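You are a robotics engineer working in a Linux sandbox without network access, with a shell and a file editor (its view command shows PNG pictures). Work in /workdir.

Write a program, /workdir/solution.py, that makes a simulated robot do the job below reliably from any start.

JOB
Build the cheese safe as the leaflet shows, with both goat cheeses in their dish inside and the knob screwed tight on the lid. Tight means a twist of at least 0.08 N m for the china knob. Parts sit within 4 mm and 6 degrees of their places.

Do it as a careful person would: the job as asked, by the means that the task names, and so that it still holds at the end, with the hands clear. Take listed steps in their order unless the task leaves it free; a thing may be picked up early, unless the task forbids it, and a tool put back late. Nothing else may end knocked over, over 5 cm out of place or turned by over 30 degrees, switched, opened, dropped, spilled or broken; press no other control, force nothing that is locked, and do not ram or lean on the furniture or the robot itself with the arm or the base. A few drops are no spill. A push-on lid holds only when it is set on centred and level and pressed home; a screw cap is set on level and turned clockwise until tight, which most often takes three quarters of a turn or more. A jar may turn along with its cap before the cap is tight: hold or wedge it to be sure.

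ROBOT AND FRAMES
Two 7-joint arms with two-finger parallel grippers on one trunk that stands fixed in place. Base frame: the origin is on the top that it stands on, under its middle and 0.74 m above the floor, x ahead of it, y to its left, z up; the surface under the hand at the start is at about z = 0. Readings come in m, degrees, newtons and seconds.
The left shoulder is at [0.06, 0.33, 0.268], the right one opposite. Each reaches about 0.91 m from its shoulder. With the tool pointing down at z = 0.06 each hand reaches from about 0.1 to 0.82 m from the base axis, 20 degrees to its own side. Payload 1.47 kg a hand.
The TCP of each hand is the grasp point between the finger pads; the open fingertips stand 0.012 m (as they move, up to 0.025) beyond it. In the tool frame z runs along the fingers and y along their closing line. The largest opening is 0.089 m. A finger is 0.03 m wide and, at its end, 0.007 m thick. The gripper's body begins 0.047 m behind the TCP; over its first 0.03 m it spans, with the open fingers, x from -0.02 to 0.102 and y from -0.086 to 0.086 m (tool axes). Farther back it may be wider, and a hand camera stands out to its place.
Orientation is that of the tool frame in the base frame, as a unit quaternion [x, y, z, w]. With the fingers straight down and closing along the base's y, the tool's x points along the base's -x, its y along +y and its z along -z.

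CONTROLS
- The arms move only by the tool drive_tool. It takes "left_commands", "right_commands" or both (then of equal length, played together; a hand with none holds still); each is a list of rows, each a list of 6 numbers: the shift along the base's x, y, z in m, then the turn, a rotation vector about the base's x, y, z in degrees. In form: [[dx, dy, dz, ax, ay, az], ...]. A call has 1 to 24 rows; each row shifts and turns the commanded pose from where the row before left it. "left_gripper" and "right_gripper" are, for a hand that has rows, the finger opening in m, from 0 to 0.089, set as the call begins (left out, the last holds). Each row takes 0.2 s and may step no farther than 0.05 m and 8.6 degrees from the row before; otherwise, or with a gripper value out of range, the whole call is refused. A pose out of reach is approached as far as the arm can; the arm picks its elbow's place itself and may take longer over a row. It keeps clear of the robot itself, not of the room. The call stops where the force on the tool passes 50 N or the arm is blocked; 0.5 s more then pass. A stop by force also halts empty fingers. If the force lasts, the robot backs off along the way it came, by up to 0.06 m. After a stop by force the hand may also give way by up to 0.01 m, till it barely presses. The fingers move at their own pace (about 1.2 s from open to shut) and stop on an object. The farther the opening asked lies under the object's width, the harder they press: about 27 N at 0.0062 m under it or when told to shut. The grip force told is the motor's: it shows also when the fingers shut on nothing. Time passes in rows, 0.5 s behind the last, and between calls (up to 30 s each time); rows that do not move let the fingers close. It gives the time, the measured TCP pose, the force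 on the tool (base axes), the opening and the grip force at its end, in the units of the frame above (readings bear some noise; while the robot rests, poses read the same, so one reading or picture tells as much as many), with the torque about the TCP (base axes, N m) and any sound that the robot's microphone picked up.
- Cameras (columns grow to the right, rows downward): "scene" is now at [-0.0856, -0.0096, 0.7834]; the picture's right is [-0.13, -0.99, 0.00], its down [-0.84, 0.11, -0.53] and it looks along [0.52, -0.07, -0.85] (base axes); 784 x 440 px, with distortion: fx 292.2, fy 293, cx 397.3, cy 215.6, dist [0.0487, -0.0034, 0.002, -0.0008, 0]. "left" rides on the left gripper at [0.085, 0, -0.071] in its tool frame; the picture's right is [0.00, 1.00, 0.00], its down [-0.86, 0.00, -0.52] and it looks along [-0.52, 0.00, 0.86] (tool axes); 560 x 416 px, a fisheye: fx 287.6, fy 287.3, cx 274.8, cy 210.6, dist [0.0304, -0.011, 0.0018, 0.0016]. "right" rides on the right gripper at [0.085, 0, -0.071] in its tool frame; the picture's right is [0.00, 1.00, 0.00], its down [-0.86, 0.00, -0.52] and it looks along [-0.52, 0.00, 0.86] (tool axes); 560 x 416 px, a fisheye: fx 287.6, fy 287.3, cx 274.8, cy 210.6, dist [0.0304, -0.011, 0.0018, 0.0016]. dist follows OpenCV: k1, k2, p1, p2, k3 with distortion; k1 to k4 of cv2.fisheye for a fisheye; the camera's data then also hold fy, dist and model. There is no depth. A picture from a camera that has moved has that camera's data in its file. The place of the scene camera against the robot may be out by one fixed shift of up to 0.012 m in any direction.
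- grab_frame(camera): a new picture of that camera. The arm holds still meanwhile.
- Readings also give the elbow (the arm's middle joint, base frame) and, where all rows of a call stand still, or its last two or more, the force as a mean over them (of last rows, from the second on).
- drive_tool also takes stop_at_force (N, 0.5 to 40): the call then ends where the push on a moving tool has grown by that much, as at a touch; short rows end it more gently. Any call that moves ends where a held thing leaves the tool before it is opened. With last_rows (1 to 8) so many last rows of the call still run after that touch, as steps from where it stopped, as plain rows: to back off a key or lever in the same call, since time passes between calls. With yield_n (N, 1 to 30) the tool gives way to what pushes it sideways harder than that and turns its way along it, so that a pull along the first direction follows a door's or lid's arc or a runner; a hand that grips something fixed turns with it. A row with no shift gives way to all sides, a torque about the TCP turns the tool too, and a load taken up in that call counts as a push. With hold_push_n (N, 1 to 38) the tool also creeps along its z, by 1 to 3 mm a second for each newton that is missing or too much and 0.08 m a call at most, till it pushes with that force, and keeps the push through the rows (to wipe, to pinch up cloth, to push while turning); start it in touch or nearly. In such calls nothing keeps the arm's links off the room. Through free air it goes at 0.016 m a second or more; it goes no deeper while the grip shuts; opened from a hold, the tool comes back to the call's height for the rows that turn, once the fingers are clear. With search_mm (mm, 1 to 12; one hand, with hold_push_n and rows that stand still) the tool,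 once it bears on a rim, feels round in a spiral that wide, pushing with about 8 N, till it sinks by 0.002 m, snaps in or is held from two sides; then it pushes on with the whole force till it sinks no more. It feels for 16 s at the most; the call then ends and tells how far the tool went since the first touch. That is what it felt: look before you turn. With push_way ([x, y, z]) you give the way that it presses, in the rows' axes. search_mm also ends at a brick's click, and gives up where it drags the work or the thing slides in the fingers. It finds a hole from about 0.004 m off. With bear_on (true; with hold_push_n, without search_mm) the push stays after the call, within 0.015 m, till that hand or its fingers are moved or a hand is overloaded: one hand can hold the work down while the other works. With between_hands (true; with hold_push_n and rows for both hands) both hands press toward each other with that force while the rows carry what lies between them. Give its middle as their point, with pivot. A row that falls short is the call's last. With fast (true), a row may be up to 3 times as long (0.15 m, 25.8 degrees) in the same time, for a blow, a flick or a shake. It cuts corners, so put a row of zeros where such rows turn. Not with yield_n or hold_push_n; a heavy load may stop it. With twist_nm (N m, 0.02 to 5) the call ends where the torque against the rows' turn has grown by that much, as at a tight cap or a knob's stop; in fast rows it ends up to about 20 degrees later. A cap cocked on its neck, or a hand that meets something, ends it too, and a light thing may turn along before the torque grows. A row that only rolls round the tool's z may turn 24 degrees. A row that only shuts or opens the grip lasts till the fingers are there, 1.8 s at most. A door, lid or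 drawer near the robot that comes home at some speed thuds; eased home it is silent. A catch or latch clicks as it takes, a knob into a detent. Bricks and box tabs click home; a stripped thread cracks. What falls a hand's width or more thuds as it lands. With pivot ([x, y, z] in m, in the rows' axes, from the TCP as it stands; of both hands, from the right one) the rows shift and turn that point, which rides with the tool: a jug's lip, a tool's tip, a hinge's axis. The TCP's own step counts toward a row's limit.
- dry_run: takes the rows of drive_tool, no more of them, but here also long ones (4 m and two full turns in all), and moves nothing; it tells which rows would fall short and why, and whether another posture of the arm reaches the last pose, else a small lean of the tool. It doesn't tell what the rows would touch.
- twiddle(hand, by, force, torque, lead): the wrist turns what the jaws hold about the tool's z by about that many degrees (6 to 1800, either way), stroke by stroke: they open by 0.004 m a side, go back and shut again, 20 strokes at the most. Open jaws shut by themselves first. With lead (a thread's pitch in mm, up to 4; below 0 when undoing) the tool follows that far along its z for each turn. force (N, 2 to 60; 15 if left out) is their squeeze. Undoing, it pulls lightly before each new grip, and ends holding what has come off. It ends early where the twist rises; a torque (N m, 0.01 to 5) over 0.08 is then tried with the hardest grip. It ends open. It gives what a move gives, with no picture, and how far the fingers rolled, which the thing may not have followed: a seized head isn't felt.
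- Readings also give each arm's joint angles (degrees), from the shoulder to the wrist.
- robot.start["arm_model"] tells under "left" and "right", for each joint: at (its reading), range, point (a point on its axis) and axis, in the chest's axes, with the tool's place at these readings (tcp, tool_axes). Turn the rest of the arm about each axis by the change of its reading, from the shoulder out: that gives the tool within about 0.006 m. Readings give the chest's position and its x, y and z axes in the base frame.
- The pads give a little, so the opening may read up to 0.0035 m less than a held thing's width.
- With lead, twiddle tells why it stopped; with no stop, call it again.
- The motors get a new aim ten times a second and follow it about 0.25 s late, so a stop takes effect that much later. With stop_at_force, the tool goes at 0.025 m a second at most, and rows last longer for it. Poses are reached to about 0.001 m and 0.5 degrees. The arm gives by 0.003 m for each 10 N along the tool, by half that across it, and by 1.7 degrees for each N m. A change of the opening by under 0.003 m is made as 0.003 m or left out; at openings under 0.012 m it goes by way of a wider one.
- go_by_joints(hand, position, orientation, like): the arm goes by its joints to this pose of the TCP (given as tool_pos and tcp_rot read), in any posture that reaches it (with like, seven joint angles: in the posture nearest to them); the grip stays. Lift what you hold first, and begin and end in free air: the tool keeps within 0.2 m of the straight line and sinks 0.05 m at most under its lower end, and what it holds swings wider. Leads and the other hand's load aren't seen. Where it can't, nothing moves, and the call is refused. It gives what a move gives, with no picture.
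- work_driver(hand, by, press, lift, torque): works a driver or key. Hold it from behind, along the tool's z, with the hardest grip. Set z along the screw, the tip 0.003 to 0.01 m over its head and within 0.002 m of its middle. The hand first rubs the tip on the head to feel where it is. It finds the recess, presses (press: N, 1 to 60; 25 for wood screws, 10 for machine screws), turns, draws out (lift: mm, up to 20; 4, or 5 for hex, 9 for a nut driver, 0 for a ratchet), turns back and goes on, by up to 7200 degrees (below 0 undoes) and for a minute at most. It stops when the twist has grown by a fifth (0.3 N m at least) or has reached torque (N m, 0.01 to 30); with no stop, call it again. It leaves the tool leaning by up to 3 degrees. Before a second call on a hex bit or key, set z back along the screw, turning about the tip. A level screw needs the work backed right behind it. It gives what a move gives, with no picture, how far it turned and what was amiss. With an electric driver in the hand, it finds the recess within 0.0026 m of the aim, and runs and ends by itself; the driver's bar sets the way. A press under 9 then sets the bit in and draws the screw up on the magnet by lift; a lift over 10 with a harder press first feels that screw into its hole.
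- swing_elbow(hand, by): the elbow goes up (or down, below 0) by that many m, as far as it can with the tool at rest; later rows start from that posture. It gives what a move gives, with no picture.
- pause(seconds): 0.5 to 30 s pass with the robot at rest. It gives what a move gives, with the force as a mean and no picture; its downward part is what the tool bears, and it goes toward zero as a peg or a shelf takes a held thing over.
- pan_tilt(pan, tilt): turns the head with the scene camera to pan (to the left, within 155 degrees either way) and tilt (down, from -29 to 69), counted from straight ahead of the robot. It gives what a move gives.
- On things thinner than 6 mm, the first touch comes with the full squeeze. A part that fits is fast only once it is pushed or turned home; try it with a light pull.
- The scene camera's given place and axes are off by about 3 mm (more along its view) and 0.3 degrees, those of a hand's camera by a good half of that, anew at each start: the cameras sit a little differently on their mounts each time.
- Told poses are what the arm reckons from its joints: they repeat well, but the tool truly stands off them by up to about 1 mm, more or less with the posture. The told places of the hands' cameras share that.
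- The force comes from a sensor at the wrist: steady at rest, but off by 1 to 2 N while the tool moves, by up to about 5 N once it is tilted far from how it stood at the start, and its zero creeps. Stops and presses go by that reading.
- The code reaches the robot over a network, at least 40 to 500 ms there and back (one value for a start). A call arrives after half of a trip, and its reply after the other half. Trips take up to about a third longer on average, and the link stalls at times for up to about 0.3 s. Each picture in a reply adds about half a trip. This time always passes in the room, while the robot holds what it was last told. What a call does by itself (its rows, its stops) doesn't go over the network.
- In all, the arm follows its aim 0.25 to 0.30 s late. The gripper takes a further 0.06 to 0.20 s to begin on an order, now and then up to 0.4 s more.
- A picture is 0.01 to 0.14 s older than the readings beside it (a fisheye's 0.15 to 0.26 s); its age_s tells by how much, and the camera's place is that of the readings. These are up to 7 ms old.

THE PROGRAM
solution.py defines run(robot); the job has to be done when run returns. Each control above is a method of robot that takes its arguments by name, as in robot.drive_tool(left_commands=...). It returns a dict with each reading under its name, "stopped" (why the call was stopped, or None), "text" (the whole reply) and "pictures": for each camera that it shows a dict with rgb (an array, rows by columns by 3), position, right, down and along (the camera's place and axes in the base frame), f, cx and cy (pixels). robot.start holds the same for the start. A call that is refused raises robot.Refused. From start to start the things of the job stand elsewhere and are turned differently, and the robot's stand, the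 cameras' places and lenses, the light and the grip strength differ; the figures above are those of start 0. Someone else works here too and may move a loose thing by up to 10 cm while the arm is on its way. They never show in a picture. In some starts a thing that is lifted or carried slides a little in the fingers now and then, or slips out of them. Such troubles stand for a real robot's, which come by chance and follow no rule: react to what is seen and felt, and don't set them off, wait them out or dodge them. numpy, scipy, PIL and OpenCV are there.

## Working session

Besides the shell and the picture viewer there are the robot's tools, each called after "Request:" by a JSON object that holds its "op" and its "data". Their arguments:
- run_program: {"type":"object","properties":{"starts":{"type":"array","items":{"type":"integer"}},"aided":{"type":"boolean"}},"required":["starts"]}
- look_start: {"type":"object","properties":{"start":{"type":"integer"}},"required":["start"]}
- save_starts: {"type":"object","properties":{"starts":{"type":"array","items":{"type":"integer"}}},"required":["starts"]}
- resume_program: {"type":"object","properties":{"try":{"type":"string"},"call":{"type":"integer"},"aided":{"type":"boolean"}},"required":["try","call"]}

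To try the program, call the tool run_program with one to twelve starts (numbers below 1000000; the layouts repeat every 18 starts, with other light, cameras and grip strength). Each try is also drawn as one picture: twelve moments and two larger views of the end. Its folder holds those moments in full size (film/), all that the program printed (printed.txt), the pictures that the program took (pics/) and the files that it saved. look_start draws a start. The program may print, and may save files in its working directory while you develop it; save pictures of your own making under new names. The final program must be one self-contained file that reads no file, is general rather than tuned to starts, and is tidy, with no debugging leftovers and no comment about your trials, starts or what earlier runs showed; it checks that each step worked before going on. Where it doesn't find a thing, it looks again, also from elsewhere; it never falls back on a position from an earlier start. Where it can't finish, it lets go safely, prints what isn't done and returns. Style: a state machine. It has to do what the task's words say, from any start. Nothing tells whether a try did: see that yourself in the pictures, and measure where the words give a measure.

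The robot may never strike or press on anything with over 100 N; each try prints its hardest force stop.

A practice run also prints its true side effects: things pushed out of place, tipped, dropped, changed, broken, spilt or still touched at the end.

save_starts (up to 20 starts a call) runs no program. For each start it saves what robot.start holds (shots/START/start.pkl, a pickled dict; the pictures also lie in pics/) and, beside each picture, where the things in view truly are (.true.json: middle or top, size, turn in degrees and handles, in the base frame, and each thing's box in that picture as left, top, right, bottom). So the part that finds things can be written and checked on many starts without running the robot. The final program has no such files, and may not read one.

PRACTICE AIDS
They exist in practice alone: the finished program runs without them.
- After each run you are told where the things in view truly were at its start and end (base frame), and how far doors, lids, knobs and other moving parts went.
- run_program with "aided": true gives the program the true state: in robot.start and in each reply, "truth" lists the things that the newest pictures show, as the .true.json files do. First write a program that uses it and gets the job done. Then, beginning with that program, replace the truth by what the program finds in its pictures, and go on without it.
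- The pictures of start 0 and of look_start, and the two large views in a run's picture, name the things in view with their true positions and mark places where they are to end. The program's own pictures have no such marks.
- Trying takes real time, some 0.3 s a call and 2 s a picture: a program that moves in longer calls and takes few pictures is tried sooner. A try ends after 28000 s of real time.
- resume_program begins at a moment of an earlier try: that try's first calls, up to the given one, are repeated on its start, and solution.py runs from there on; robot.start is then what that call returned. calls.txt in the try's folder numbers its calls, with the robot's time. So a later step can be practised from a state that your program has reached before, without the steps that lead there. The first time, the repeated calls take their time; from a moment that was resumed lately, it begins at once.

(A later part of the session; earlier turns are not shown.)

```bash
cd /workdir; cat dev/src/gz_fallen.py dev/src/e_search.py
```

```text
# ---------------------------------------------------------------- things that have fallen
#
# A thing that lies too cramped to be gripped is dragged into the open, with the fingertips pressed on it.
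# A panel that lies flat is too wide for the fingers. Where there is room under an edge, they pinch that edge.
# Else it is dragged to the side of a board or of the base, and is rolled up against that till it stands.

DRAG_STEP, DRAG_TURN = 12 * MM, 7.5


def tows(world, thing):
    """The ways of dragging a thing straight to where it has more room."""
    others = [own for own in world.without(thing).obstacles() + TRUNK
              if corners([own])[:, 2].max() > thing.heights().min() + 4 * MM]
    before, presses = gaps(thing.boxes(), others), []
    for yaw in range(0, 360, 30):
        tool = frame(thing.middle()) @ turn(z=yaw) @ DOWN
        while gap(placed(tool, finger_hulls(0)), thing.boxes()) < 3 * MM:
            tool = shift(z=MM) @ tool
        presses.append(tool)
    level = thing.pose[:2, np.abs(thing.pose[2, :3]).argmin()]
    for bearing in np.arctan2(level[1], level[0]) + np.radians(range(0, 360, 15)):
        path = [np.eye(4)]
        for length in DRAG_STEP * np.arange(1, 14):
            path.append(shift(length * np.cos(bearing), length * np.sin(bearing)))
            room = gaps(placed(path[-1], thing.boxes()), others)
            if (room < np.minimum(before, 4 * MM) - 5 * MM).any():
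                break
            if len(path) > 3 and room.min() > max(before.min(), 0) + 10 * MM:
                penalty = length / 0.1 - min(room.min(), 50 * MM) / (5 * MM)
                for tool in presses:
                    yield Job(thing, thing.pose, [step @ tool for step in path], np.eye(4), 0, penalty, State.DRAG)


def sides(panel):
    """Frames on a panel's four edges, each with z up the panel, and its height and width from there."""
    length = np.ptp(panel.kind.shape.hull[:, 0])
    for k, (height, width) in enumerate(2 * [(0.095, length), (length, 0.095)]):
        yield shift(z=0.0475) @ turn(y=90 * k) @ shift(z=-height / 2), height, width


def pinches(panel):
    """The ways of pinching a leaning panel's upper edge aslant; it comes into line as that edge is raised."""
    for own, height, width in sides(panel):
        hinge = panel.pose @ own
        hinge = hinge @ turn(z=180 * (hinge[2, 1] < 0))
        lean = np.degrees(np.arctan2(hinge[2, 1], hinge[2, 2]))
        if abs(hinge[2, 0]) > 0.45 or lean > 95:
            continue
        spots = np.linspace(-1, 1, 5) * (width / 2 - 15 * MM)
        for final, depth, along, yaw in product(np.unique(np.minimum(lean, (30, 45, 55))), (14, 9, 6), spots, (0, 180)):
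            slant, raised = np.radians(lean - final), hinge @ turn(x=final - lean)
            span = (6 + depth * np.sin(slant)) / np.cos(slant)
            tool = shift(z=fingertip(0) - depth * MM) @ turn(z=yaw) @ DOWN
            way = [hinge @ shift(along, -3 * MM, height) @ turn(x=final - lean) @ shift(y=span / 2 * MM) @ tool,
                   raised @ shift(along, 0, height) @ tool]
            penalty = (15 - depth) / 3 + abs(along) / 0.02 + 6 * slant ** 2
            for pose in panel.kind.flips(panel.pose) if slant < 0.9 else ():
                yield Job(panel, pose, way, inverse(raised @ inverse(hinge) @ pose) @ way[1], span + 8, penalty)


def all_holds(thing):
    return [*grips(thing), *(pinches(thing) if thing.kind in PANELS else ())]


def upper_side(panel):
    return panel.pose[:3, 1] * np.copysign(1, panel.pose[2, 1])


def footprint(panel):
    """The frame on the table under a panel's middle, with x along its length once it lies flat."""
    normal = upper_side(panel)
    levelled = turn(*unit(np.cross(normal, UP)) * np.degrees(np.arccos(min(normal[2], 1)))) @ panel.pose
    return shift(*panel.middle()[:2]) @ turn(z=heading(levelled))


def berths(world, panel):
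    """The spots where a panel can lie against a wall: its footprint, and its hinge (y off the wall) and height."""
    for thing, k in product(world.all(BOARD) + world.all(BASE), range(4)):
        half = thing.kind.shape.hull.max(0)
        wall = shift(*thing.pose[:2, 3]) @ turn(z=heading(thing.pose) + 90 * k) @ shift(y=half[1 - k % 2])
        for x in apply(inverse(wall), panel.middle())[0] + np.arange(-1, 1, 0.02):
            for quarter, (_, height, _) in enumerate(islice(sides(panel), 2)):
                if abs(x) < half[k % 2] - 30 * MM:
                    yield wall @ shift(x, height / 2 + 5 * MM) @ turn(z=90 * quarter), wall @ shift(x), height


def roll(height, angle):
    """Where a fingertip is from a panel's hinge, out and up, as it rolls the panel up by this angle."""
    cos, sin = np.cos(np.radians(angle)), np.sin(np.radians(angle))
    return np.array([height * cos + 5.3 * MM * sin, height * sin])


def erections(world, arms, panel, hinge, height):
    """The ways of rolling a panel up that lies at a berth, if a hand can then take it."""
    own = next(own for own, tall, _ in sides(panel) if np.isclose(tall, height))
    standing = Thing(panel.kind, hinge @ shift(y=4 * MM) @ inverse(own))
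    behind = apply(inverse(hinge), corners(panel.boxes()))[:, 1].max() + 7 * MM
    spots = [roll(behind, 0)] + [roll(height, angle) for angle in (30, 60, 90)]
    ways = [[hinge @ shift(0, out + 5 * MM, up + 2.5 * MM + fingertip(0)) @ turn(z=yaw) @ DOWN for out, up in spots]
            for yaw in (0, 180)]
    holds = [Job(panel, panel.pose, way, np.eye(4), 0, 0, State.ERECT) for way in ways]
    return holds if any(jobs(world, arms, holds)) and any(jobs(world.without(panel), arms, grips(standing))) else []


def slides(world, panel, ends):
    """Paths of footprints that lead a panel over the table to one of the ends, the shortest first.

    It keeps off all things, save that it may slide off those that it lies on.
    """
    start, others = footprint(panel), world.without(panel).obstacles() + TRUNK
    length = np.ptp(panel.kind.shape.hull[:, 0]) / MM
    outline = [box((0, 0, 0), (length, 95, 2000)), box((0, 0, 565), (100, 100, 1000))]

    def pose_at(x, y, turns):
        return shift(x * DRAG_STEP, y * DRAG_STEP) @ start @ turn(z=turns * DRAG_TURN)

    def cell_of(x, y, turns):
        return round(x), round(y), round(turns) % round(180 / DRAG_TURN)

    gates = {}
    for end in ends:
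        gate = difference(start, shift(*end[1][:3, 1] * DRAG_STEP) @ end[0])
        gates.setdefault(cell_of(*gate[:2] / DRAG_STEP, gate[5] / DRAG_TURN), end)
    order, done, rooms = counter(), set(), {}
    queue = [(0, next(order), [(0, 0, 0)], -np.inf)]
    while queue:
        cost, _, path, need = heappop(queue)
        cell, pose = cell_of(*path[-1]), pose_at(*path[-1])
        if cell in done or not (0.05 < pose[0, 3] < 0.66 and abs(pose[1, 3]) < 0.7):
            continue
        if cell not in rooms:
            rooms[cell] = gaps(placed(pose, outline), others)
        if (rooms[cell] < need).any():
            continue
        done.add(cell)
        if cell in gates:
            yield [pose_at(*point) for point in path], gates[cell]
        need = np.minimum(np.maximum(need, rooms[cell] - 2 * MM), 2 * MM)
        for step in product((-1, 0, 1), repeat=3):
            point = tuple(np.add(path[-1], step))
            if any(step[:2]) and cell_of(*point) not in done:
                heappush(queue, (cost + np.hypot(*step[:2]) + 0.4 * abs(step[2]), next(order), path + [point], need))


def drags(panel, path):
    """The ways of dragging a panel along a path or a part of it; fingers that are wide apart turn it best."""
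    normal = upper_side(panel)
    downhill = np.degrees(np.arctan2(normal[1], normal[0])) - heading(path[0])
    presses = [(76, 0, 0, 0)] + [(20, x, y, 4 + np.hypot(x, y) / 25) for x, y in product((-25, 0, 25), repeat=2)]
    for (opening, x, y, penalty), yaw in product(presses, range(0, 360, 30)):
        across = np.radians(yaw - downhill)
        if abs(np.sin(across)) * opening * np.hypot(*normal[:2]) < 5:
            spot = apply(path[0], np.array([x, y, 0]) * MM)
            level = (normal @ (panel.middle() - spot) + 3 * MM + 17 * MM * np.hypot(*normal[:2])) / normal[2]
            tool = shift(x * MM, y * MM, level + 3 * MM + fingertip(opening * MM)) @ turn(z=yaw) @ DOWN
            for stop in range(len(path), min(len(path) - 1, 3), -4):
                way = [pose @ tool for pose in path[:stop]]
                yield Job(panel, panel.pose, way, np.eye(4), opening, penalty + len(path) - stop, State.DRAG)


def rescues(world, arms, panel):
    """Sets of holds for a panel that no hand can grip: to roll it up where it lies, or to drag it to a berth."""
    if panel.middle()[2] > 50 * MM or upper_side(panel)[2] < 0.6:
        return
    here, others, ends = footprint(panel), world.without(panel), []
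    for spot, hinge, height in berths(world, panel):
        lying = Thing(panel.kind, spot @ shift(0, 0.0475, 3 * MM) @ LYING)
        if gap(lying.boxes(), others.obstacles() + TRUNK) > 2 * MM:
            ends.append((spot, hinge, height, lying))
            along, off, _ = apply(inverse(hinge), panel.middle()) - (0, height / 2, 0)
            if (panel.heights().max() < 10 * MM and abs(along) < 15 * MM and abs(off) < 25 * MM
                    and apart(BOARD.likeness(spot, here), here)[1] < 18):
                yield erections(world, arms, panel, hinge, height)
    paths = (path + [BOARD.likeness(spot, path[-1])]
             for path, (spot, hinge, height, lying) in slides(world, panel, ends)
             if erections(others, arms, lying, hinge, height))
    for path in islice(paths, 6):
        yield list(drags(panel, path))


# ---------------------------------------------------------------- finding things

PLAINLY_SEEN = 0.43         # the agreement at which a thing is found without a wider search
SEEN = 0.33                 # the least at which it counts as found
STILL_THERE = 0.22          # the same for a thing that is known to be there
GONE = 0.16                 # under this a thing is plainly not there


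def measure(world, thing, pictures, doubt=(4, 4, 1.5), lean=None, reaches=(5, 3, 2, 1.5)):
    """Fits a thing to the pictures; lean is the doubt about its lean. Gives its pose and agreement."""
    kind, blinds = thing.kind, world.blinds(thing)
    if kind is POST and thing.place is not None:
        return measure_lean(world, thing, pictures)
    if lean is None:
        lean = 3 * (askew(thing.pose) > 1)
    spin = 3 if kind.period or abs(thing.pose[2, 2]) < 0.999 else 0
    doubt = (*doubt[:2], max(doubt[2], lean / 2), lean, lean, spin)
    pose = fit(kind.shape, thing.pose, pictures, doubt, blinds, frame(thing.middle()), reaches)
    if kind is POST and tilt(pose) < 10:
        pose = with_grooves(pose, pictures, blinds)
    score = agreement(kind.shape, pose, pictures, blinds)
    return pose, (score + greyness(kind.shape, pose, pictures)) / 2 if score and kind is BOARD else score


def measure_lean(world, post, pictures):
    """The same for a post that stands in its mortise, where it can only wobble."""
    upright, blinds, fits = world.pose_of(post.place), world.blinds(post), []
    for start in (frame(upright[:3, 3], post.pose[:3, :3]), upright):
        pose = fit(POST.shape, start, pictures, (0.5, 0.5, 0.3, 1.5, 1.5, 1.5), blinds, reaches=(8, 5, 3, 2, 1.5))
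        score = agreement(POST.shape, pose, pictures, blinds)
        if score is None:
            return post.pose, None
        fits.append((pose, score * near(pose, upright, 3, 6.5)))
    return max(fits, key=lambda entry: entry[1])


def attitudes(thing):
    """Other ways in which a thing at this spot may stand, lie or lean, each with the doubt about its lean."""
    kind = thing.kind
    if kind.period:
        return [(thing.pose, 12)] * (kind not in ON_TABLE) + [(thing.pose @ ON_END, 0)] * (kind is SHORT_PANEL)
    found = []
    for rest in kind.rests:
        upright = abs(rest[2, 2]) > 0.999
        for bearing in range(0, 360, 360 if upright else 30 if abs(rest[2, 2]) < 0.5 else 60):
            pose = turn(z=bearing) @ rest
            found.append((frame(thing.middle() - Thing(kind, pose).middle()) @ pose, 0 if upright else 12))
    return found


def settle(world, thing, pictures):
    """Gives a thing the attitude that best explains the pictures, and tells its agreement."""
    kind, best, agreed = thing.kind, (-1, thing.pose), 0
    for pose, lean in [(thing.pose, 0)] + attitudes(thing):
        trial = Thing(kind, pose)
        for _ in range(2 if lean else 1):
            trial.pose, score = measure(world, trial, pictures, lean=lean)
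        if score and world.is_plausible(trial):
            best = max(best, (score - 0.1 * (lean > 0), trial.pose), key=lambda entry: entry[0])
            agreed = max(agreed, score)
    thing.pose = best[1]
    if not kind.period and 1 < tilt(thing.pose) < 179:
        bearing = np.degrees(np.arctan2(thing.pose[1, 2], thing.pose[0, 2]))
        thing.pose = frame(thing.pose[:3, 3]) @ turn(z=bearing) @ turn(y=tilt(thing.pose))
    over = min((thing.heights().min() - level for level in world.levels(kind)), key=abs)
    if askew(thing.pose) < 0.1 and (abs(over) < 4 * MM or kind in ON_TABLE):
        thing.pose = shift(z=-over) @ thing.pose
        thing.pose = measure(world, thing, pictures, (2, 2, 0))[0]
    return agreed


def candidates(world, kind, overview, rests, levels):
    """Poses in which the pictures may show a thing of this kind that rests like this."""
    solid, poses = world.boxes() + TABLE + world.leaflet, []
    for rest, level in product(rests, levels):
        rest = shift(z=level - Thing(kind, rest).heights().min()) @ rest
        poses += overview.guesses(kind.shape, rest, kind.period, 3 * kind.count + 6)
    return [pose for pose in poses if -12 * MM < gap(Thing(kind, pose).boxes(), solid) < 15 * MM]


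def seek(world, kind, pictures, poses, least=SEEN):
    """Adds to the world the missing things of a kind that the pictures show near these poses."""
    fits, shortlist = [measure(world, Thing(kind, pose), pictures) for pose in poses], []
    for pose, _ in sorted(fits, key=lambda entry: -(entry[1] or 0) * (1 + world.is_plausible(Thing(kind, entry[0])))):
        if all(apart(pose, other.pose)[0] > 4 * MM for other in shortlist):
            shortlist.append(Thing(kind, pose))
    scores = [(settle(world, thing, pictures), thing) for thing in shortlist[:2 * kind.count + 3]]
    for score, thing in sorted(scores, key=lambda entry: -entry[0]):
        if score >= least and kind in world.missing() and world.is_plausible(thing):
            world.things.append(thing)


def find_base(pictures):
    """The base's pose, or None if the pictures do not show it."""
    bare = World()
    seek(bare, BASE, pictures, candidates(bare, BASE, Overview(pictures), BASE.rests, (0,)))
    return bare.things[0].pose if bare.things else None


def take_stock(world, pictures):
    """Checks the known things against the pictures, and seeks those that have gone or are unknown."""
    for thing in [thing for kind in KINDS for thing in world.all(kind) if thing.place is None or kind is POST]:
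        pose, score = measure(world, thing, pictures, (4, 4, 0))
        if thing.kind is BASE and (score or 0) < PLAINLY_SEEN and (found := find_base(pictures)) is not None:
            world.move(thing, BASE.likeness(found, thing.pose))
        elif score is None or score >= STILL_THERE:
            world.move(thing, thing.pose if score is None else pose)
        elif thing.place is None and thing.kind is not BASE:
            world.forget(thing)
    overview = Overview(pictures)
    for kind in world.missing():
        poses = candidates(world, kind, overview, kind.rests[:1], world.levels(kind)[:2])
        seek(world, kind, pictures, poses, SEEN if kind is BASE else PLAINLY_SEEN)
        world.fence()
    for kind in [kind for kind in world.missing() if kind not in ON_TABLE and world.all(BASE)]:
        poses = candidates(world, kind, overview, kind.rests if kind.period else kind.rests[:1], world.levels(kind))
        if kind in PANELS:
            known = [(thing.kind.shape, thing.pose) for thing in world.things if thing.kind in PANELS]
            poses += green_guesses(kind.shape, pictures, known, 4)
            poses = [pose @ shift(y=aside * MM) for pose in poses for aside in (-4, 0, 4)]
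        seek(world, kind, pictures, poses + [world.pose_of(place) for place in world.open_places(kind)])
        world.fence()


def mount_by_fingers(pictures):
    """Where a camera truly sits on its hand, going by where it shows the wide open fingers."""
    mount, fingers = pictures[0].mount, fingers_shape()
    views = [picture.in_hand().from_pose(mount) for picture in pictures]
    fits = [fit(fingers, nudge((*start, 0, 0, 0)), views, (2, 2, 2, 0, 0, 0))
            for start in product((-2, 2), (-1, 1), (-2, 2))]
    scores = [agreement(fingers, pose, views) or 0 for pose in fits]
    return inverse(fits[np.argmax(scores)]) @ mount if max(scores) > 0.5 else mount


def mount_by_base(base, pictures):
    """How a camera is truly turned on its hand, going by views of the base from several sides."""
    pose, mount = fit(BASE.shape, base, pictures, (5, 5, 0, 0, 0, 2), reaches=(8, 5, 3, 2, 1.5, 1.5),
                      mount_doubt=(0.3,) * 6)
    score = agreement(BASE.shape, pose, [picture.remounted(mount) for picture in pictures]) or 0
    return mount if score >= SEEN and near(mount, pictures[0].mount, 4, 1.2) else pictures[0].mount
```

```bash
cd /workdir; cat dev/src/d_world.py; cat tmp/sc.py; cat tmp/sub.py
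```

```text
# ---------------------------------------------------------------- the parts and their places

@dataclass(eq=False)
class Kind:
    """A kind of thing, and how it is held and put in. Measures are in mm and degrees."""
    name: str
    shape: object
    count: int
    period: int             # it looks the same after this turn about its axis; 0 if it is round
    rests: tuple            # how it may stand or lie, the usual way first
    flip: object = None     # a turn upside down that leaves it looking the same
    ways: int = 180         # the turn from one way of gripping it to the next
    pinch: float = 0        # where the pads bear, above its foot
    reach: float = 0        # how far the fingertips go beyond that
    width: float = 0        # its width between the pads
    closing: float = 0      # the opening to ask for to hold it
    depth: float = 0        # how far it sinks into its place
    play: float = 0         # how far it can shift in its place
    slack: float = 4        # how far off its place it may look, sitting there
    aslant: float = 180     # how far it, and the hand on it, may lean when it is taken to be put in
    holder: list = ()       # what holds it on its board

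    def turns(self, pose):
        return [pose @ turn(z=angle) for angle in range(0, 360, self.period or 30)]

    def flips(self, pose):
        return [pose] if self.flip is None else [pose, pose @ self.flip]

    def likeness(self, pose, other):
        """Of the poses that cannot be told from this one, the one that is turned most like the other."""
        poses = [turned for flipped in self.flips(pose) for turned in self.turns(flipped)]
        if not self.period:
            poses = [flipped @ turn(z=heading(inverse(flipped) @ other)) for flipped in self.flips(pose)]
        return min(poses, key=lambda candidate: apart(candidate, other)[1])


BOARD = Kind("board", board_shape(), 2, 180, (STANDING,))
BASE = Kind("base", base_shape(), 1, 180, (STANDING,))
DISH = Kind("dish", dish_shape(), 1, 180, (STANDING,),
            pinch=11, reach=4, width=56, closing=50, depth=5, play=3)
CHEESE = Kind("cheese", cheese_shape(), 2, 0, (STANDING, turn(y=25), turn(y=80)), shift(z=34 * MM) @ OVERTURNED,
              ways=30, pinch=17, reach=7, width=44, closing=41.8, depth=7, play=6)
POST = Kind("post", post_shape(), 4, 360, (STANDING, turn(x=90), turn(x=-90)),
            shift(z=115 * MM) @ turn(z=90) @ OVERTURNED,
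            ways=90, pinch=88, reach=12, width=20, closing=12, depth=20, play=1, slack=7, aslant=15, holder=SOCKET)
LONG_PANEL, SHORT_PANEL = (
    Kind(name, panel_shape(length), 2, 180, (STANDING, ON_END), shift(z=95 * MM) @ OVERTURNED,
         pinch=83, reach=14, width=6, closing=0, depth=95, play=1, slack=5, aslant=15, holder=CLIP)
    for name, length in (("long panel", 138), ("short panel", 98)))
LID = Kind("lid", lid_shape(), 1, 180, (STANDING,),
           ways=30, pinch=23, reach=5, width=6, closing=0, depth=8, play=2, holder=RAILS)
KNOB = Kind("knob", knob_shape(), 1, 0, (STANDING, OVERTURNED, turn(y=75), turn(y=105)),
            ways=30, pinch=22, reach=8, width=30, closing=24, depth=4.7, play=3, aslant=0)

KINDS = (BOARD, BASE, LID, DISH, LONG_PANEL, SHORT_PANEL, POST, CHEESE, KNOB)
ON_TABLE, PANELS = (BOARD, BASE), (LONG_PANEL, SHORT_PANEL)
THREAD = 7.3 * MM           # the knob's place is where it sits on the stud; screwing takes it this far down


@dataclass
class Place:
    kind: Kind
    pose: np.ndarray        # in the base's frame
    supports: tuple = ()    # the places of the parts that hold it; none where the base does


# In the leaflet's order.
PLACES = ([Place(DISH, nudge((0, 0, 21, 0, 0, 0)))]
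          + [Place(CHEESE, nudge((x, 0, 30, 0, 0, 0)), (0,)) for x in (-28, 28)]
          + [Place(POST, nudge((x, y, 6, 0, 0, 90 * k))) for k, (x, y) in enumerate(MORTISES)]
          + [Place(LONG_PANEL, nudge((0, y, 26, 0, 0, 0)), posts) for y, posts in ((-55, (3, 4)), (55, (5, 6)))]
          + [Place(SHORT_PANEL, nudge((x, 0, 26, 0, 0, 90)), posts) for x, posts in ((-75, (3, 6)), (75, (4, 5)))]
          + [Place(LID, nudge((0, 0, 114, 0, 0, 0)), (3, 4, 5, 6)), Place(KNOB, shift(z=130 * MM + THREAD), (11,))])

SHOULDERS = {"left": np.array([0.06, 0.33]), "right": np.array([0.06, -0.33])}
TABLE = [box((300, 0, -50), (2000, 2000, 100))]
TRUNK = drum(100, 0, 400) + [column for x, y in SHOULDERS.values()
                             for column in placed(shift(x, y), drum(126, 0, 15) + drum(110, 0, 400))]


@dataclass(eq=False)
class Thing:
    kind: Kind
    pose: np.ndarray
    place: int = None       # its index in PLACES, once it sits there
    holders: tuple = ()     # the boxes of the empty holders on a board

    def boxes(self, margin=0.0):
        return placed(self.pose, [*self.kind.shape.boxes, *self.holders], margin)

    def middle(self):
        own = self.kind.shape.hull
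        return apply(self.pose, (own.min(0) + own.max(0)) / 2)

    def heights(self):
        return apply(self.pose, self.kind.shape.hull)[:, 2]


class World:
    """What is known of the things on the table."""

    def __init__(self):
        self.things, self.leaflet, self.far_side, self.ends = [], [], [], []

    def without(self, *things):
        other = copy.copy(self)
        other.things = [known for known in self.things if known not in things]
        return other

    def forget(self, thing):
        self.things = self.without(thing).things

    def all(self, kind):
        return [thing for thing in self.things if thing.kind is kind]

    def missing(self):
        return [kind for kind in KINDS if len(self.all(kind)) < kind.count]

    def at(self, place):
        return next((thing for thing in self.things if thing.place == place), None)

    def open_places(self, *kinds):
        return [k for k, place in enumerate(PLACES) if not self.at(k) and place.kind in (kinds or KINDS)]

    def supports(self, place):
        """The things that hold a part in this place."""
        things = [self.at(other) for other in PLACES[place].supports]
        return things if things and all(things) else self.all(BASE)

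    def pose_of(self, place, height=0):
        """Where a place is, going by the things that hold a part there; posts count so many mm over its foot."""
        things, pose = self.supports(place), PLACES[place].pose
        if things[0].kind is BASE:
            return things[0].pose @ pose
        if len(things) == 1:
            return things[0].pose @ inverse(PLACES[things[0].place].pose) @ pose
        seen, meant = self.posts_at(place, height)
        angle = np.angle(np.vdot(meant - meant.mean(), seen))
        origin = seen.mean() - meant.mean() * np.exp(1j * angle)
        return shift(origin.real, origin.imag) @ turn(z=np.degrees(angle)) @ pose

    def posts_at(self, place, height):
        """Where the posts round a place are and where the leaflet has them, as complex numbers; they may lean."""
        posts = self.supports(place)
        level = (PLACES[place].pose[2, 3] + height * MM - PLACES[posts[0].place].pose[2, 3]) * UP
        return (np.array([complex(*apply(post.pose, level)[:2]) for post in posts]),
                np.array([complex(*PLACES[post.place].pose[:2, 3]) for post in posts]))

    def assign(self, thing):
        """Notes in which place a thing sits, if in any."""
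        kind, thing.place = thing.kind, None
        for place in self.open_places(kind):
            goal = self.pose_of(place, 0.7 * kind.depth)
            pose = kind.likeness(thing.pose, goal)
            if near(shift(z=np.clip(goal[2, 3] - pose[2, 3], 0, THREAD * (kind is KNOB))) @ pose, goal, kind.slack, 6):
                thing.pose, thing.place = pose, place

    def levels(self, kind):
        """The heights at which a thing may rest, the usual two first."""
        if kind in ON_TABLE:
            return [0]
        tops = [thing.heights().max() for thing in self.all(BASE)]
        tops += [thing.pose[2, 3] + 16 * MM for thing in self.all(LID) if kind is KNOB]
        tops += [self.at(3).heights().max()] if self.at(3) and kind in (LID, *PANELS) else []
        return [22 * MM] * (kind is LID) + [10 * MM, 0] + tops

    def boxes(self, *without):
        return [own for thing in self.things if thing not in without for own in thing.boxes()]

    def obstacles(self, load=None):
        """What a hand with this load keeps off; it goes near the cloth only for a thing that has fallen there."""
        fallen_there = load is not None and load.place is None and gap(load.boxes(), self.far_side) < 0
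        return self.boxes(load) + self.leaflet + self.ends + ([] if fallen_there else self.far_side)

    def is_plausible(self, thing):
        """Whether a newly seen thing sits in a place, or rests on something and cuts into nothing."""
        if thing.kind in ON_TABLE:
            return gap(placed(shift(z=-thing.pose[2, 3]), thing.boxes()), self.boxes()) > -4 * MM
        if gap(thing.boxes(), self.leaflet) < -15 * MM:
            return False
        trial = copy.copy(thing)
        if self.all(BASE):
            self.assign(trial)
        contact = gap(thing.boxes(), self.boxes() + TABLE)
        flush = [other for other in self.things if other.kind in PANELS and gap(thing.boxes(), other.boxes()) < -2 * MM]
        return trial.place is not None or (-5 * MM < contact < (15 if thing.kind is LID else 4) * MM and not flush)

    def blinds(self, thing):
        """What may hide this thing's edges; a standing post has its foot in a holder or a mortise."""
        boxes = [own for other in self.things if other is not thing and other.kind not in (BOARD, BASE, DISH)
                 for own in other.boxes(0.5 * MM)]
        if thing.kind is POST and abs(thing.pose[2, 2]) > 0.98:
            boxes += placed(shift(*thing.middle() - 48 * MM * UP), [box((0, 0, 0), (36, 36, 26))])
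        return boxes

    def move(self, thing, pose):
        """Notes a thing's new pose; the base takes along all that sits in it."""
        if thing.kind is BASE:
            for other in self.things:
                if other.place is not None:
                    other.pose = pose @ inverse(thing.pose) @ other.pose
        thing.pose = pose

    def note_holder(self, thing):
        """A part that is taken off a board, standing, leaves its holder there."""
        footing = shift(*thing.middle()[:2]) @ turn(z=heading(thing.pose))
        for board in self.all(BOARD):
            if abs(thing.pose[2, 2]) > 0.999 and gap(placed(footing, thing.kind.holder), board.boxes()[:1]) < MM:
                board.holders += tuple(placed(inverse(board.pose) @ footing, thing.kind.holder))

    def fence(self):
        """Notes the table's edges, and what stands behind the boards: a cloth between them, and the leaflet."""
        if self.leaflet or BOARD in self.missing() or LID in self.missing():
            return
        boards = sorted(self.all(BOARD), key=lambda thing: apart(thing.pose, self.all(LID)[0].pose)[0])
        middle = shift(*np.mean([board.pose[:2, 3] for board in boards], axis=0))
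        self.ends = placed(middle, [box((0, y, -5), (2000, 200, 10)) for y in (-670, 670)]
                           + [box((480, 0, -5), (200, 2000, 10))])
        self.far_side = placed(middle, [box((295, -30, 35), (260, 290, 70))])
        behind = BOARD.likeness(boards[0].pose, STANDING) @ shift(0.165) @ turn(y=15)
        self.leaflet = placed(behind, [box((100, -70, 150), (200, 500, 300))])


# scenes of later surveys: scene(run, look) -> (world before that survey, pictures, truth)
exec(open('dev/off.py').read()); sys.path.insert(0,'tmp'); from nth import nth
import re
K={k.name:k for k in KINDS}
def survey_looks(d): return sorted(int(re.findall(r'world(\d+)',f)[0]) for f in glob.glob(d+'/world*.pkl'))
def pics_of(d,ns):
    S=pickle.load(open(d+'/states.pkl','rb')); return [loadpic(nth(d,k),S[k][2],S[k][1]) for k in ns]
def scene(d,n):
    S=pickle.load(open(d+'/states.pkl','rb')); W=pickle.load(open(d+'/world%d.pkl'%n,'rb'))
    w=World(); w.things=[Thing(K[a],p,pl) for a,p,pl in S[n][3]]
    if len(W)>2:
        w.leaflet,w.far_side=W[2:4]
        for t in w.all(BOARD): t.holders=min(((apart(t.pose,p)[0],h) for (a,p,_),h in zip(W[1],W[4]) if a=='board'),key=lambda e:e[0])[1]
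    else: w.fence()
    T={}
    if os.path.exists(d+'/truth.pkl'):
        for k,v in pickle.load(open(d+'/truth.pkl','rb')).items():
            if n-12<k<=n:
                for t in v:
                    if 'centre' in t and t['name'] in NAMES: T[(t['name'],tuple(t['centre']))]=t
    return w,pics_of(d,range(n-11,n+1)),list(T.values())
def err(th,T):
    ts=[t for t in T if NAMES[t['name']] is th.kind]
    if not ts: return '?'
    t=min(ts,key=lambda t:np.linalg.norm(th.middle()-t['centre']))
    return 'e%.1f t%d/%d'%(np.linalg.norm(th.middle()-t['centre'])*1000,min(tilt(th.pose),180-tilt(th.pose)) if th.kind.flip is not None else tilt(th.pose),min(t['tilt'],180-t['tilt']) if th.kind.flip is not None else t['tilt'])
import glob
def _p(f): return glob.glob('/workdir/dev/src/'+f+'*')[0]
def sub(f, a, b):
    p=_p(f); s=open(p).read()
    assert s.count(a)==1, (f,a,s.count(a))
    open(p,'w').write(s.replace(a,b))
def between(f, a, b, new):
    p=_p(f); s=open(p).read()
    i=s.index(a); j=s.index(b,i) if b else len(s)
    open(p,'w').write(s[:i]+new+s[j:])
```

```bash
cd /workdir; cat dev/src/c_vision.py
```

```text
# ---------------------------------------------------------------- seeing

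class Picture:
    """A hand camera's fisheye picture, with the tool's pose and the camera's mount on it."""

    def __init__(self, data, tool, mount, opening):
        self.rgb = np.asarray(data["rgb"], np.float32)
        self.logarithm = np.log(cv2.GaussianBlur(self.rgb, (0, 0), 0.7) + 25)
        self.focal, self.middle = np.array([data["f"], data["fy"]]), np.array([data["cx"], data["cy"]])
        self.lens = [*data["dist"][::-1], 1]
        rows, columns = np.indices(self.rgb.shape[:2])
        inside = np.hypot(columns - self.middle[0], rows - self.middle[1]) < 1.04 * self.focal[0]
        inside &= rows - self.middle[1] < np.where(abs(columns - self.middle[0]) < 14, 0.645, 0.57) * self.focal[1]
        self.field = np.pad(np.uint8(inside[6:-6, 6:-6]), 6)
        self.tool, self.opening, self.pads = tool, opening, placed(tool, finger_boxes(opening)[::3], -0.3 * MM)
        self.set_mount(mount)

    def set_mount(self, mount):
        """Notes where the camera sits, and which part of its field the fingers leave clear."""
        self.mount, self.clear = mount, self.field.copy()
        self.set_pose(self.tool @ mount)
        for finger in placed(self.tool, finger_boxes(self.opening), 1.5 * MM):
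            shadow = cv2.convexHull(self.project(corners([finger])).astype(np.int32))
            cv2.fillConvexPoly(self.clear, shadow, 0)

    def set_pose(self, pose):
        self.pose, self.eye = pose, pose[:3, 3]

    def from_pose(self, pose):
        other = copy.copy(self)
        other.set_pose(pose)
        return other

    def remounted(self, mount):
        other = copy.copy(self)
        other.set_mount(mount)
        return other

    def in_hand(self):
        """The picture for a look at what the fingers hold: that lies before them, not behind."""
        other = copy.copy(self)
        other.clear = self.field
        return other

    def project(self, points):
        local = (points - self.eye) @ self.pose[:3, :3]
        radius = np.hypot(local[..., 0], local[..., 1]) + 1e-12
        angle = np.minimum(np.arctan2(radius, local[..., 2]), 1.5)
        bent = angle * np.polyval(self.lens, angle * angle)
        return local[..., :2] * (bent / radius)[..., None] * self.focal + self.middle

    def shows(self, pixels):
        return sample(self.clear, pixels, cv2.INTER_NEAREST) > 0

    def edges(self, shape, pose, blinds):
        """The shape's visible edge points and directions, in its own frame."""
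        points, tangents = shape.outline(pose, self)
        if not len(points):
            return points, tangents
        world = apply(pose, points)
        seen = self.shows(self.project(world)[None])[0] & ~hidden(self.eye, world, blinds)
        return points[seen], tangents[seen]

    def across(self, pose, points, tangents):
        """Where edge points fall in the picture, and the direction across the edge there."""
        pixels = self.project(apply(pose, points))
        along = unit(self.project(apply(pose, points + tangents * MM)) - pixels)
        return pixels, along[:, ::-1] * (1, -1)


def sample(image, pixels, interpolation=cv2.INTER_LINEAR):
    return cv2.remap(image, pixels.astype(np.float32), None, interpolation)


def trace(picture, shape, pose, blinds, reach):
    """Seeks each edge point within some pixels across its edge: points, pixels, normals, weights."""
    points, tangents = picture.edges(shape, pose, blinds)
    if not len(points):
        return points, np.zeros((0, 2)), np.zeros((0, 2)), np.zeros(0)
    pixels, normals = picture.across(pose, points, tangents)
    steps = np.arange(-reach - 1, reach + 1.1, 0.5)
    lines = pixels[:, None] + steps[:, None] * normals[:, None]
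    along = (normals[:, ::-1] * (1, -1))[:, None]
    profile = sum(sample(picture.rgb, lines + k * along, cv2.INTER_CUBIC) for k in (-1, 0, 1)) / 3
    slope = np.linalg.norm(profile[:, 2:] - profile[:, :-2], axis=2)
    before, middle, after, steps = slope[:, :-2], slope[:, 1:-1], slope[:, 2:], steps[2:-2]
    merit = ((middle >= before) & (middle >= after)) * np.sqrt(middle) * np.exp(-0.5 * (steps / reach) ** 2)
    best = np.arange(len(points)), merit.argmax(1)
    bend = before[best] - 2 * middle[best] + after[best] - 1e-6
    offsets = steps[best[1]] + 0.25 * np.clip((before[best] - after[best]) / bend, -1, 1)
    weights = (merit[best] > 0) * np.clip(middle[best] / 20, 0, 1) ** 2
    return points, pixels + offsets[:, None] * normals, normals, weights


def agreement(shape, pose, pictures, blinds=(), ways=None):
    """The share of the shape's visible edge that the pictures show at this pose; None if it is hidden.

    Half of it is for the edges that lie across one way (the worst of those given, else of the thing's
    axes), so that the ends of a thing count as much as its long sides.
    """
    scores, shares = [], []
    for picture in pictures:
        points, pixels, normals, weights = trace(picture, shape, pose, blinds, 3)
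        points = apply(pose, points)
        meant = picture.project(points)
        scores += list(weights * np.exp(-(((meant - pixels) * normals).sum(1) / 0.8) ** 2))
        shares.append([(unit(picture.project(points + way * MM) - meant) * normals).sum(1) ** 2 + 1e-9
                       for way in ways or pose[:3, :3].T])
    if len(scores) < 25:
        return None
    return (np.mean(scores) + min(np.average(scores, weights=share) for share in np.hstack(shares))) / 2


def fit(shape, pose, pictures, doubt, blinds=(), about=None, reaches=(5, 3, 2, 1.5), mount_doubt=()):
    """Moves a pose till the shape's edges lie on those in the pictures.

    The doubts (mm and degrees, in the thing's axes or those of about) say how far off the pose may be.
    With mount_doubt (in the tool's axes) the camera's mount is fitted too, and is given with the pose.
    """
    about = pose if about is None else about
    doubt, own = np.r_[doubt, mount_doubt] + 1e-4, inverse(about) @ pose
    change = np.zeros(len(doubt))

    def state(change):
        views = [p.from_pose(p.tool @ nudge(change[6:]) @ p.mount) if mount_doubt else p for p in pictures]
        return about @ nudge(change[:6]) @ own, views

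    def misses(change, traces):
        now, views = state(change)
        return np.concatenate([((view.project(apply(now, points)) - pixels) * normals).sum(1)
                               for view, (points, pixels, normals, _) in zip(views, traces)])

    for reach in reaches:
        now, views = state(change)
        traces = [trace(view, shape, now, blinds, reach) for view in views]
        strength = np.concatenate([found[3] for found in traces])
        miss = misses(change, traces)
        slopes = np.stack([misses(change + step, traces) - miss for step in 0.01 * np.eye(len(doubt))], 1) / 0.01
        step = np.zeros(len(doubt))
        for power in (0.5, 1, 1):
            weights = strength / (1 + ((miss + slopes @ step) / (0.25 * reach)) ** 2) ** power
            normal = slopes.T @ (slopes * weights[:, None]) + np.diag(doubt ** -2)
            step = -np.linalg.solve(normal, slopes.T @ (weights * miss) + change / doubt ** 2)
        change += step
    pose = state(change)[0]
    return (pose, nudge(change[6:]) @ pictures[0].mount) if mount_doubt else pose


def fit_edge_on(shape, pose, picture):
    """Moves a held panel in its own plane till its corners and joints lie on marks in the picture."""
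    image, end = cv2.blur(picture.logarithm, (5, 1)), shape.hull[:, 0].max() / MM
    before, after = np.roll(image, 2, 0) - image, np.roll(image, -2, 0) - image
    steps = np.linalg.norm(cv2.Sobel(image, -1, 0, 1), axis=2)
    lines = 2 * (np.minimum(abs(before), abs(after)) * (before * after > 0)).sum(2)
    steps, lines = (marks / (maximum_filter1d(marks, 5, 0) + 0.25) for marks in (steps, lines))
    green = image @ np.float32([-1, 2, -1])
    green = cv2.blur(np.clip((green - np.median(green) - 0.06) / 0.12, 0, 1), (1, 5))
    over, under = np.roll(green, 5, 0), np.roll(green, -5, 0)
    inner = 0.5 + 0.5 * np.minimum(over, under)
    maps = {"near end": steps * np.maximum(under - over, 0), "far end": steps * np.maximum(over - under, 0),
            "corner": 0.6 * maximum_filter1d(steps * inner, 5, 0), "joint": lines * inner}

    spots = [(side * along, 0, height) for along in (end, end - 13) for side in (-1, 1) for height in (0, 95)]
    spots, joints = apply(pose, np.array(spots) * MM), np.arange(8) >= 4
    seen = ~hidden(picture.eye, spots, placed(pose, shape.boxes, -0.05 * MM))
    rows = picture.project(spots[seen])[:, 1]
    x, z, pitch = np.meshgrid(np.arange(-6, 6.1, 0.25), np.arange(-8, 26, 0.5), np.arange(-12, 12.1, 0.25))
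    cos, sin = np.cos(np.radians(pitch)), np.sin(np.radians(pitch))
    merit = -0.15 * np.sqrt(np.abs(x) / 2 + np.abs(z) / 5 + np.abs(pitch) / 2)
    for (a, b, c), row, joint in zip(apply(inverse(picture.tool), spots[seen]), rows, joints[seen]):
        name = "joint" if joint else "near end" if row == rows.min() else "far end" if row == rows.max() else "corner"
        local = np.stack([a * cos + c * sin + x * MM, np.full(x.shape, b), c * cos - a * sin + z * MM], -1)
        pixels = picture.project(apply(picture.tool, local)).reshape(len(x), -1, 2)
        merit += sample(maps[name] * picture.clear, pixels).reshape(x.shape)
    best = np.unravel_index(merit.argmax(), merit.shape)
    return picture.tool @ nudge((x[best], 0, z[best], 0, pitch[best], 0)) @ inverse(picture.tool) @ pose


def fit_held(shape, pose, picture, roll):
    """Finds a held thing that may have slid or turned in the fingers; roll is the doubt about its turn."""
    pictures, fits = [picture.in_hand()], [(0.2, pose)]
    for slide in (0, -3, 3, 6, 9, 12, 15, 18, 21, 24, 27):
        guess = shift(z=-slide * MM) @ pose
        for doubt, reaches in (((0.1, 0.5, 1.5, 0, 0, 0), (5, 3)), ((1, 0.5, 1, 0.3, 1, roll), (5, 3, 2, 1.5))):
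            guess = fit(shape, guess, pictures, doubt, picture.pads, picture.tool, reaches)
        score = agreement(shape, guess, pictures, picture.pads, [UP]) or 0
        fits.append((score - 0.02 * min(apart(pose, guess)[0] / MM, 3), guess))
    return max(fits, key=lambda entry: entry[0])[1]


def with_grooves(pose, pictures, blinds):
    """A standing post's pose, turned by quarter turns where the pictures plainly show its grooves on other sides.

    A groove looks unlike the plain middle of the top. Pictures from between the fingers are left out.
    """
    spots = np.array([(x, y, 115) for x in (6.5, 8) for y in (-2, 0, 2)] + [(0, 0, 115)]) * MM
    points = np.array([apply(pose @ turn(z=angle), spots) for angle in (0, 90, 180, 270)])
    contrasts = [np.zeros(4)]
    for picture in pictures:
        pixels, far = picture.project(points), np.linalg.norm(picture.eye - points[0, -1]) > 0.146
        if far and picture.shows(pixels).all() and not hidden(picture.eye, points.reshape(-1, 3), blinds).any():
            colours = sample(picture.logarithm, pixels)
            contrasts.append(np.tanh(2 * np.linalg.norm(colours[:, :-1] - colours[:, -1:], axis=2)).mean(1))
    sides = np.sum(contrasts, 0) / max(len(contrasts) - 1, 1)
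    return pose @ turn(z=90 * np.argmax(sides + np.roll(sides, -1) + (0.3, 0, 0, 0)))


def greyness(board, pose, pictures):
    """The share of a board's rim that looks greyer than the wooden table beside it."""
    outward = board.tangents[:, (1, 0, 2)] * (1, -1, 0)
    points = apply(pose, np.array([board.points - 6 * MM * outward, board.points + 10 * MM * (outward - UP)]))
    contrasts = [0]
    for picture in pictures:
        pixels = picture.project(points)
        rim, table = sample(picture.logarithm, pixels) @ (1, 0, -1)
        contrasts += list((table - rim)[picture.shows(pixels).all(0)])
    return np.clip(np.divide(contrasts, 0.2), 0, 1).mean()


class Overview:
    """The edges of several pictures, laid over each other on level planes."""

    CELL, DIRECTIONS = 2 * MM, 12
    XS, YS = np.arange(-0.04, 0.70, CELL), np.arange(-0.66, 0.62, CELL)

    def __init__(self, pictures):
        self.pictures, self.planes = pictures, {}

    def plane(self, height):
        """One map of edge strength for each direction across an edge."""
        level = round(height / 0.004)
        if level not in self.planes:
            grid = np.stack(np.broadcast_arrays(self.XS[:, None], self.YS, level * 0.004), -1)
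            angles = np.linspace(0, np.pi, self.DIRECTIONS, endpoint=False)
            total, views = np.zeros((self.DIRECTIONS, *grid.shape[:2]), np.float32), 0.1
            for picture in self.pictures:
                pixels = picture.project(grid)
                flat = sample(picture.logarithm, pixels)
                dx, dy = cv2.Sobel(flat, -1, 0, 1, scale=0.25), cv2.Sobel(flat, -1, 1, 0, scale=0.25)
                xx, xy, yy = (np.einsum("ijk,ijk->ij", a, b) for a, b in ((dx, dx), (dx, dy), (dy, dy)))
                weight = np.float32(picture.shows(pixels) * unit(picture.eye - grid)[..., 2] ** 4)
                weight *= weight > 0.15
                strength = (xx + yy) / (xx + yy + 0.12 ** 2)
                for k, angle in enumerate(np.float32(2 * angles)):
                    match = ((xx - yy) * np.cos(angle) + 2 * xy * np.sin(angle)) / (xx + yy + 1e-9)
                    total[k] += weight * cv2.dilate(strength * np.maximum(match, 0) ** 3, np.ones((3, 3)))
                views = views + weight
            self.planes[level] = np.float16(total / views)
        return np.float32(self.planes[level])

    def guesses(self, shape, rest, period, count):
        """The likeliest poses of a thing that rests like this, turned about the vertical."""
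        above = self.pictures[0].from_pose(shift(z=0.5) @ DOWN)
        points, tangents = shape.outline(rest, above)
        points, tangents = apply(rest, points), tangents @ rest[:3, :3].T
        top = np.flatnonzero(points[:, 2] > points[:, 2].max() - 4 * MM)
        top = top[np.linspace(0, len(top) - 1, min(len(top), 48)).astype(int)]
        points, tangents = points[top], tangents[top]
        size = np.hypot(points[:, 0], points[:, 1]).max() / self.CELL
        border, maps = int(size) + 2, self.plane(points[:, 2].mean())
        rows, columns = maps.shape[1:]
        maps = np.pad(maps, ((0, 0), (border, border), (border, border)))
        best, best_yaw = np.zeros((rows, columns), np.float32), np.zeros((rows, columns))
        for yaw in np.linspace(0, period, int(np.radians(period) * size / 2) + 1, endpoint=False):
            cells = np.round(apply(turn(z=yaw), points)[:, :2] / self.CELL).astype(int) + border
            angles = np.arctan2(tangents[:, 1], tangents[:, 0]) + np.radians(yaw + 90)
            score = np.zeros((rows, columns), np.float32)
            for (i, j), k in zip(cells, np.round(angles / np.pi * self.DIRECTIONS).astype(int)):
                score += maps[k % self.DIRECTIONS, i:i + rows, j:j + columns]
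            np.copyto(best_yaw, yaw, where=score > best)
            np.maximum(best, score, out=best)
        poses = []
        for _ in range(count):
            i, j = np.unravel_index(best.argmax(), best.shape)
            poses.append(shift(self.XS[i], self.YS[j]) @ turn(z=best_yaw[i, j]) @ rest)
            cv2.circle(best, (int(j), int(i)), 8, 0, -1)
        return poses


def frame_points(panel):
    """Points along the middle of a panel's four bars."""
    bars = loop(rectangle(np.ptp(panel.hull[:, 0]) / MM - 13, 82, 0, 47.5), 0)
    return np.vstack([np.linspace(start, end, 10, endpoint=False) for start, end in bars])[:, (0, 2, 1)] * MM


def green_guesses(panel, pictures, known, count):
    """The likeliest poses of a panel in any attitude, going by the green that the known ones do not explain."""
    cell, origin, size = 5 * MM, np.array([-0.04, -0.62, -0.01]), (150, 250, 44)
    grid = np.float32(origin) + cell * np.indices(size, np.float32).reshape(3, size[0], -1).transpose(1, 2, 0)
    votes = np.zeros(grid.shape[:2], np.float32)
    for picture in pictures:
        red, green, blue = picture.logarithm.transpose(2, 0, 1)
        evidence = np.clip(np.minimum(green - (red + blue) / 2, green - red + 0.1) / 0.08 - 0.8, -0.5, 1)
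        for shape, pose in known:
            outline = picture.project(apply(pose, frame_points(shape))).astype(np.int32)
            cv2.polylines(evidence, [outline], True, 0, int(2 + 4.4 / np.linalg.norm(pose[:3, 3] - picture.eye)))
        evidence = cv2.blur(evidence * picture.clear, (3, 3))
        votes += np.vstack([sample(evidence, picture.project(part)) for part in np.split(grid, 10)])
    votes = gaussian_filter(np.maximum(votes, 0).reshape(size), 0.7)

    def merits(rotations, positions):
        spots = (points @ rotations.as_matrix().transpose(0, 2, 1) + positions[:, None] - origin) / cell
        return np.sqrt(map_coordinates(votes, spots.transpose(2, 0, 1), order=1)).mean(1)

    chance, points = np.random.default_rng(0), frame_points(panel)
    middle, points = points.mean(0), points - points.mean(0)
    rotations = Rotation.from_quat(chance.normal(size=(30000, 4)))
    positions = (chance.choice(grid.reshape(-1, 3)[np.argsort(votes, None)[-500:]], len(rotations))
                 - rotations.apply(chance.choice(points, len(rotations))))
    best = np.argsort(-merits(rotations, positions))[:600]
    quaternions, positions, scores = rotations[best].as_quat(), positions[best], np.zeros(len(best))
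    for spread in np.geomspace(10 * MM, 0.5 * MM, 200):
        twist = Rotation.from_rotvec(chance.normal(0, spread / 0.05, positions.shape))
        turned, shifted = twist * Rotation.from_quat(quaternions), chance.normal(positions, spread)
        better = (trial := merits(turned, shifted)) > scores
        for known, new in ((quaternions, turned.as_quat()), (positions, shifted), (scores, trial)):
            known[better] = new[better]
    poses = []
    for k in np.argsort(-scores):
        if len(poses) < count and all(np.linalg.norm(positions[k] - apply(pose, middle)) > 4 * MM for pose in poses):
            poses.append(frame(positions[k], Rotation.from_quat(quaternions[k]).as_matrix()) @ shift(*-middle))
    return poses
```

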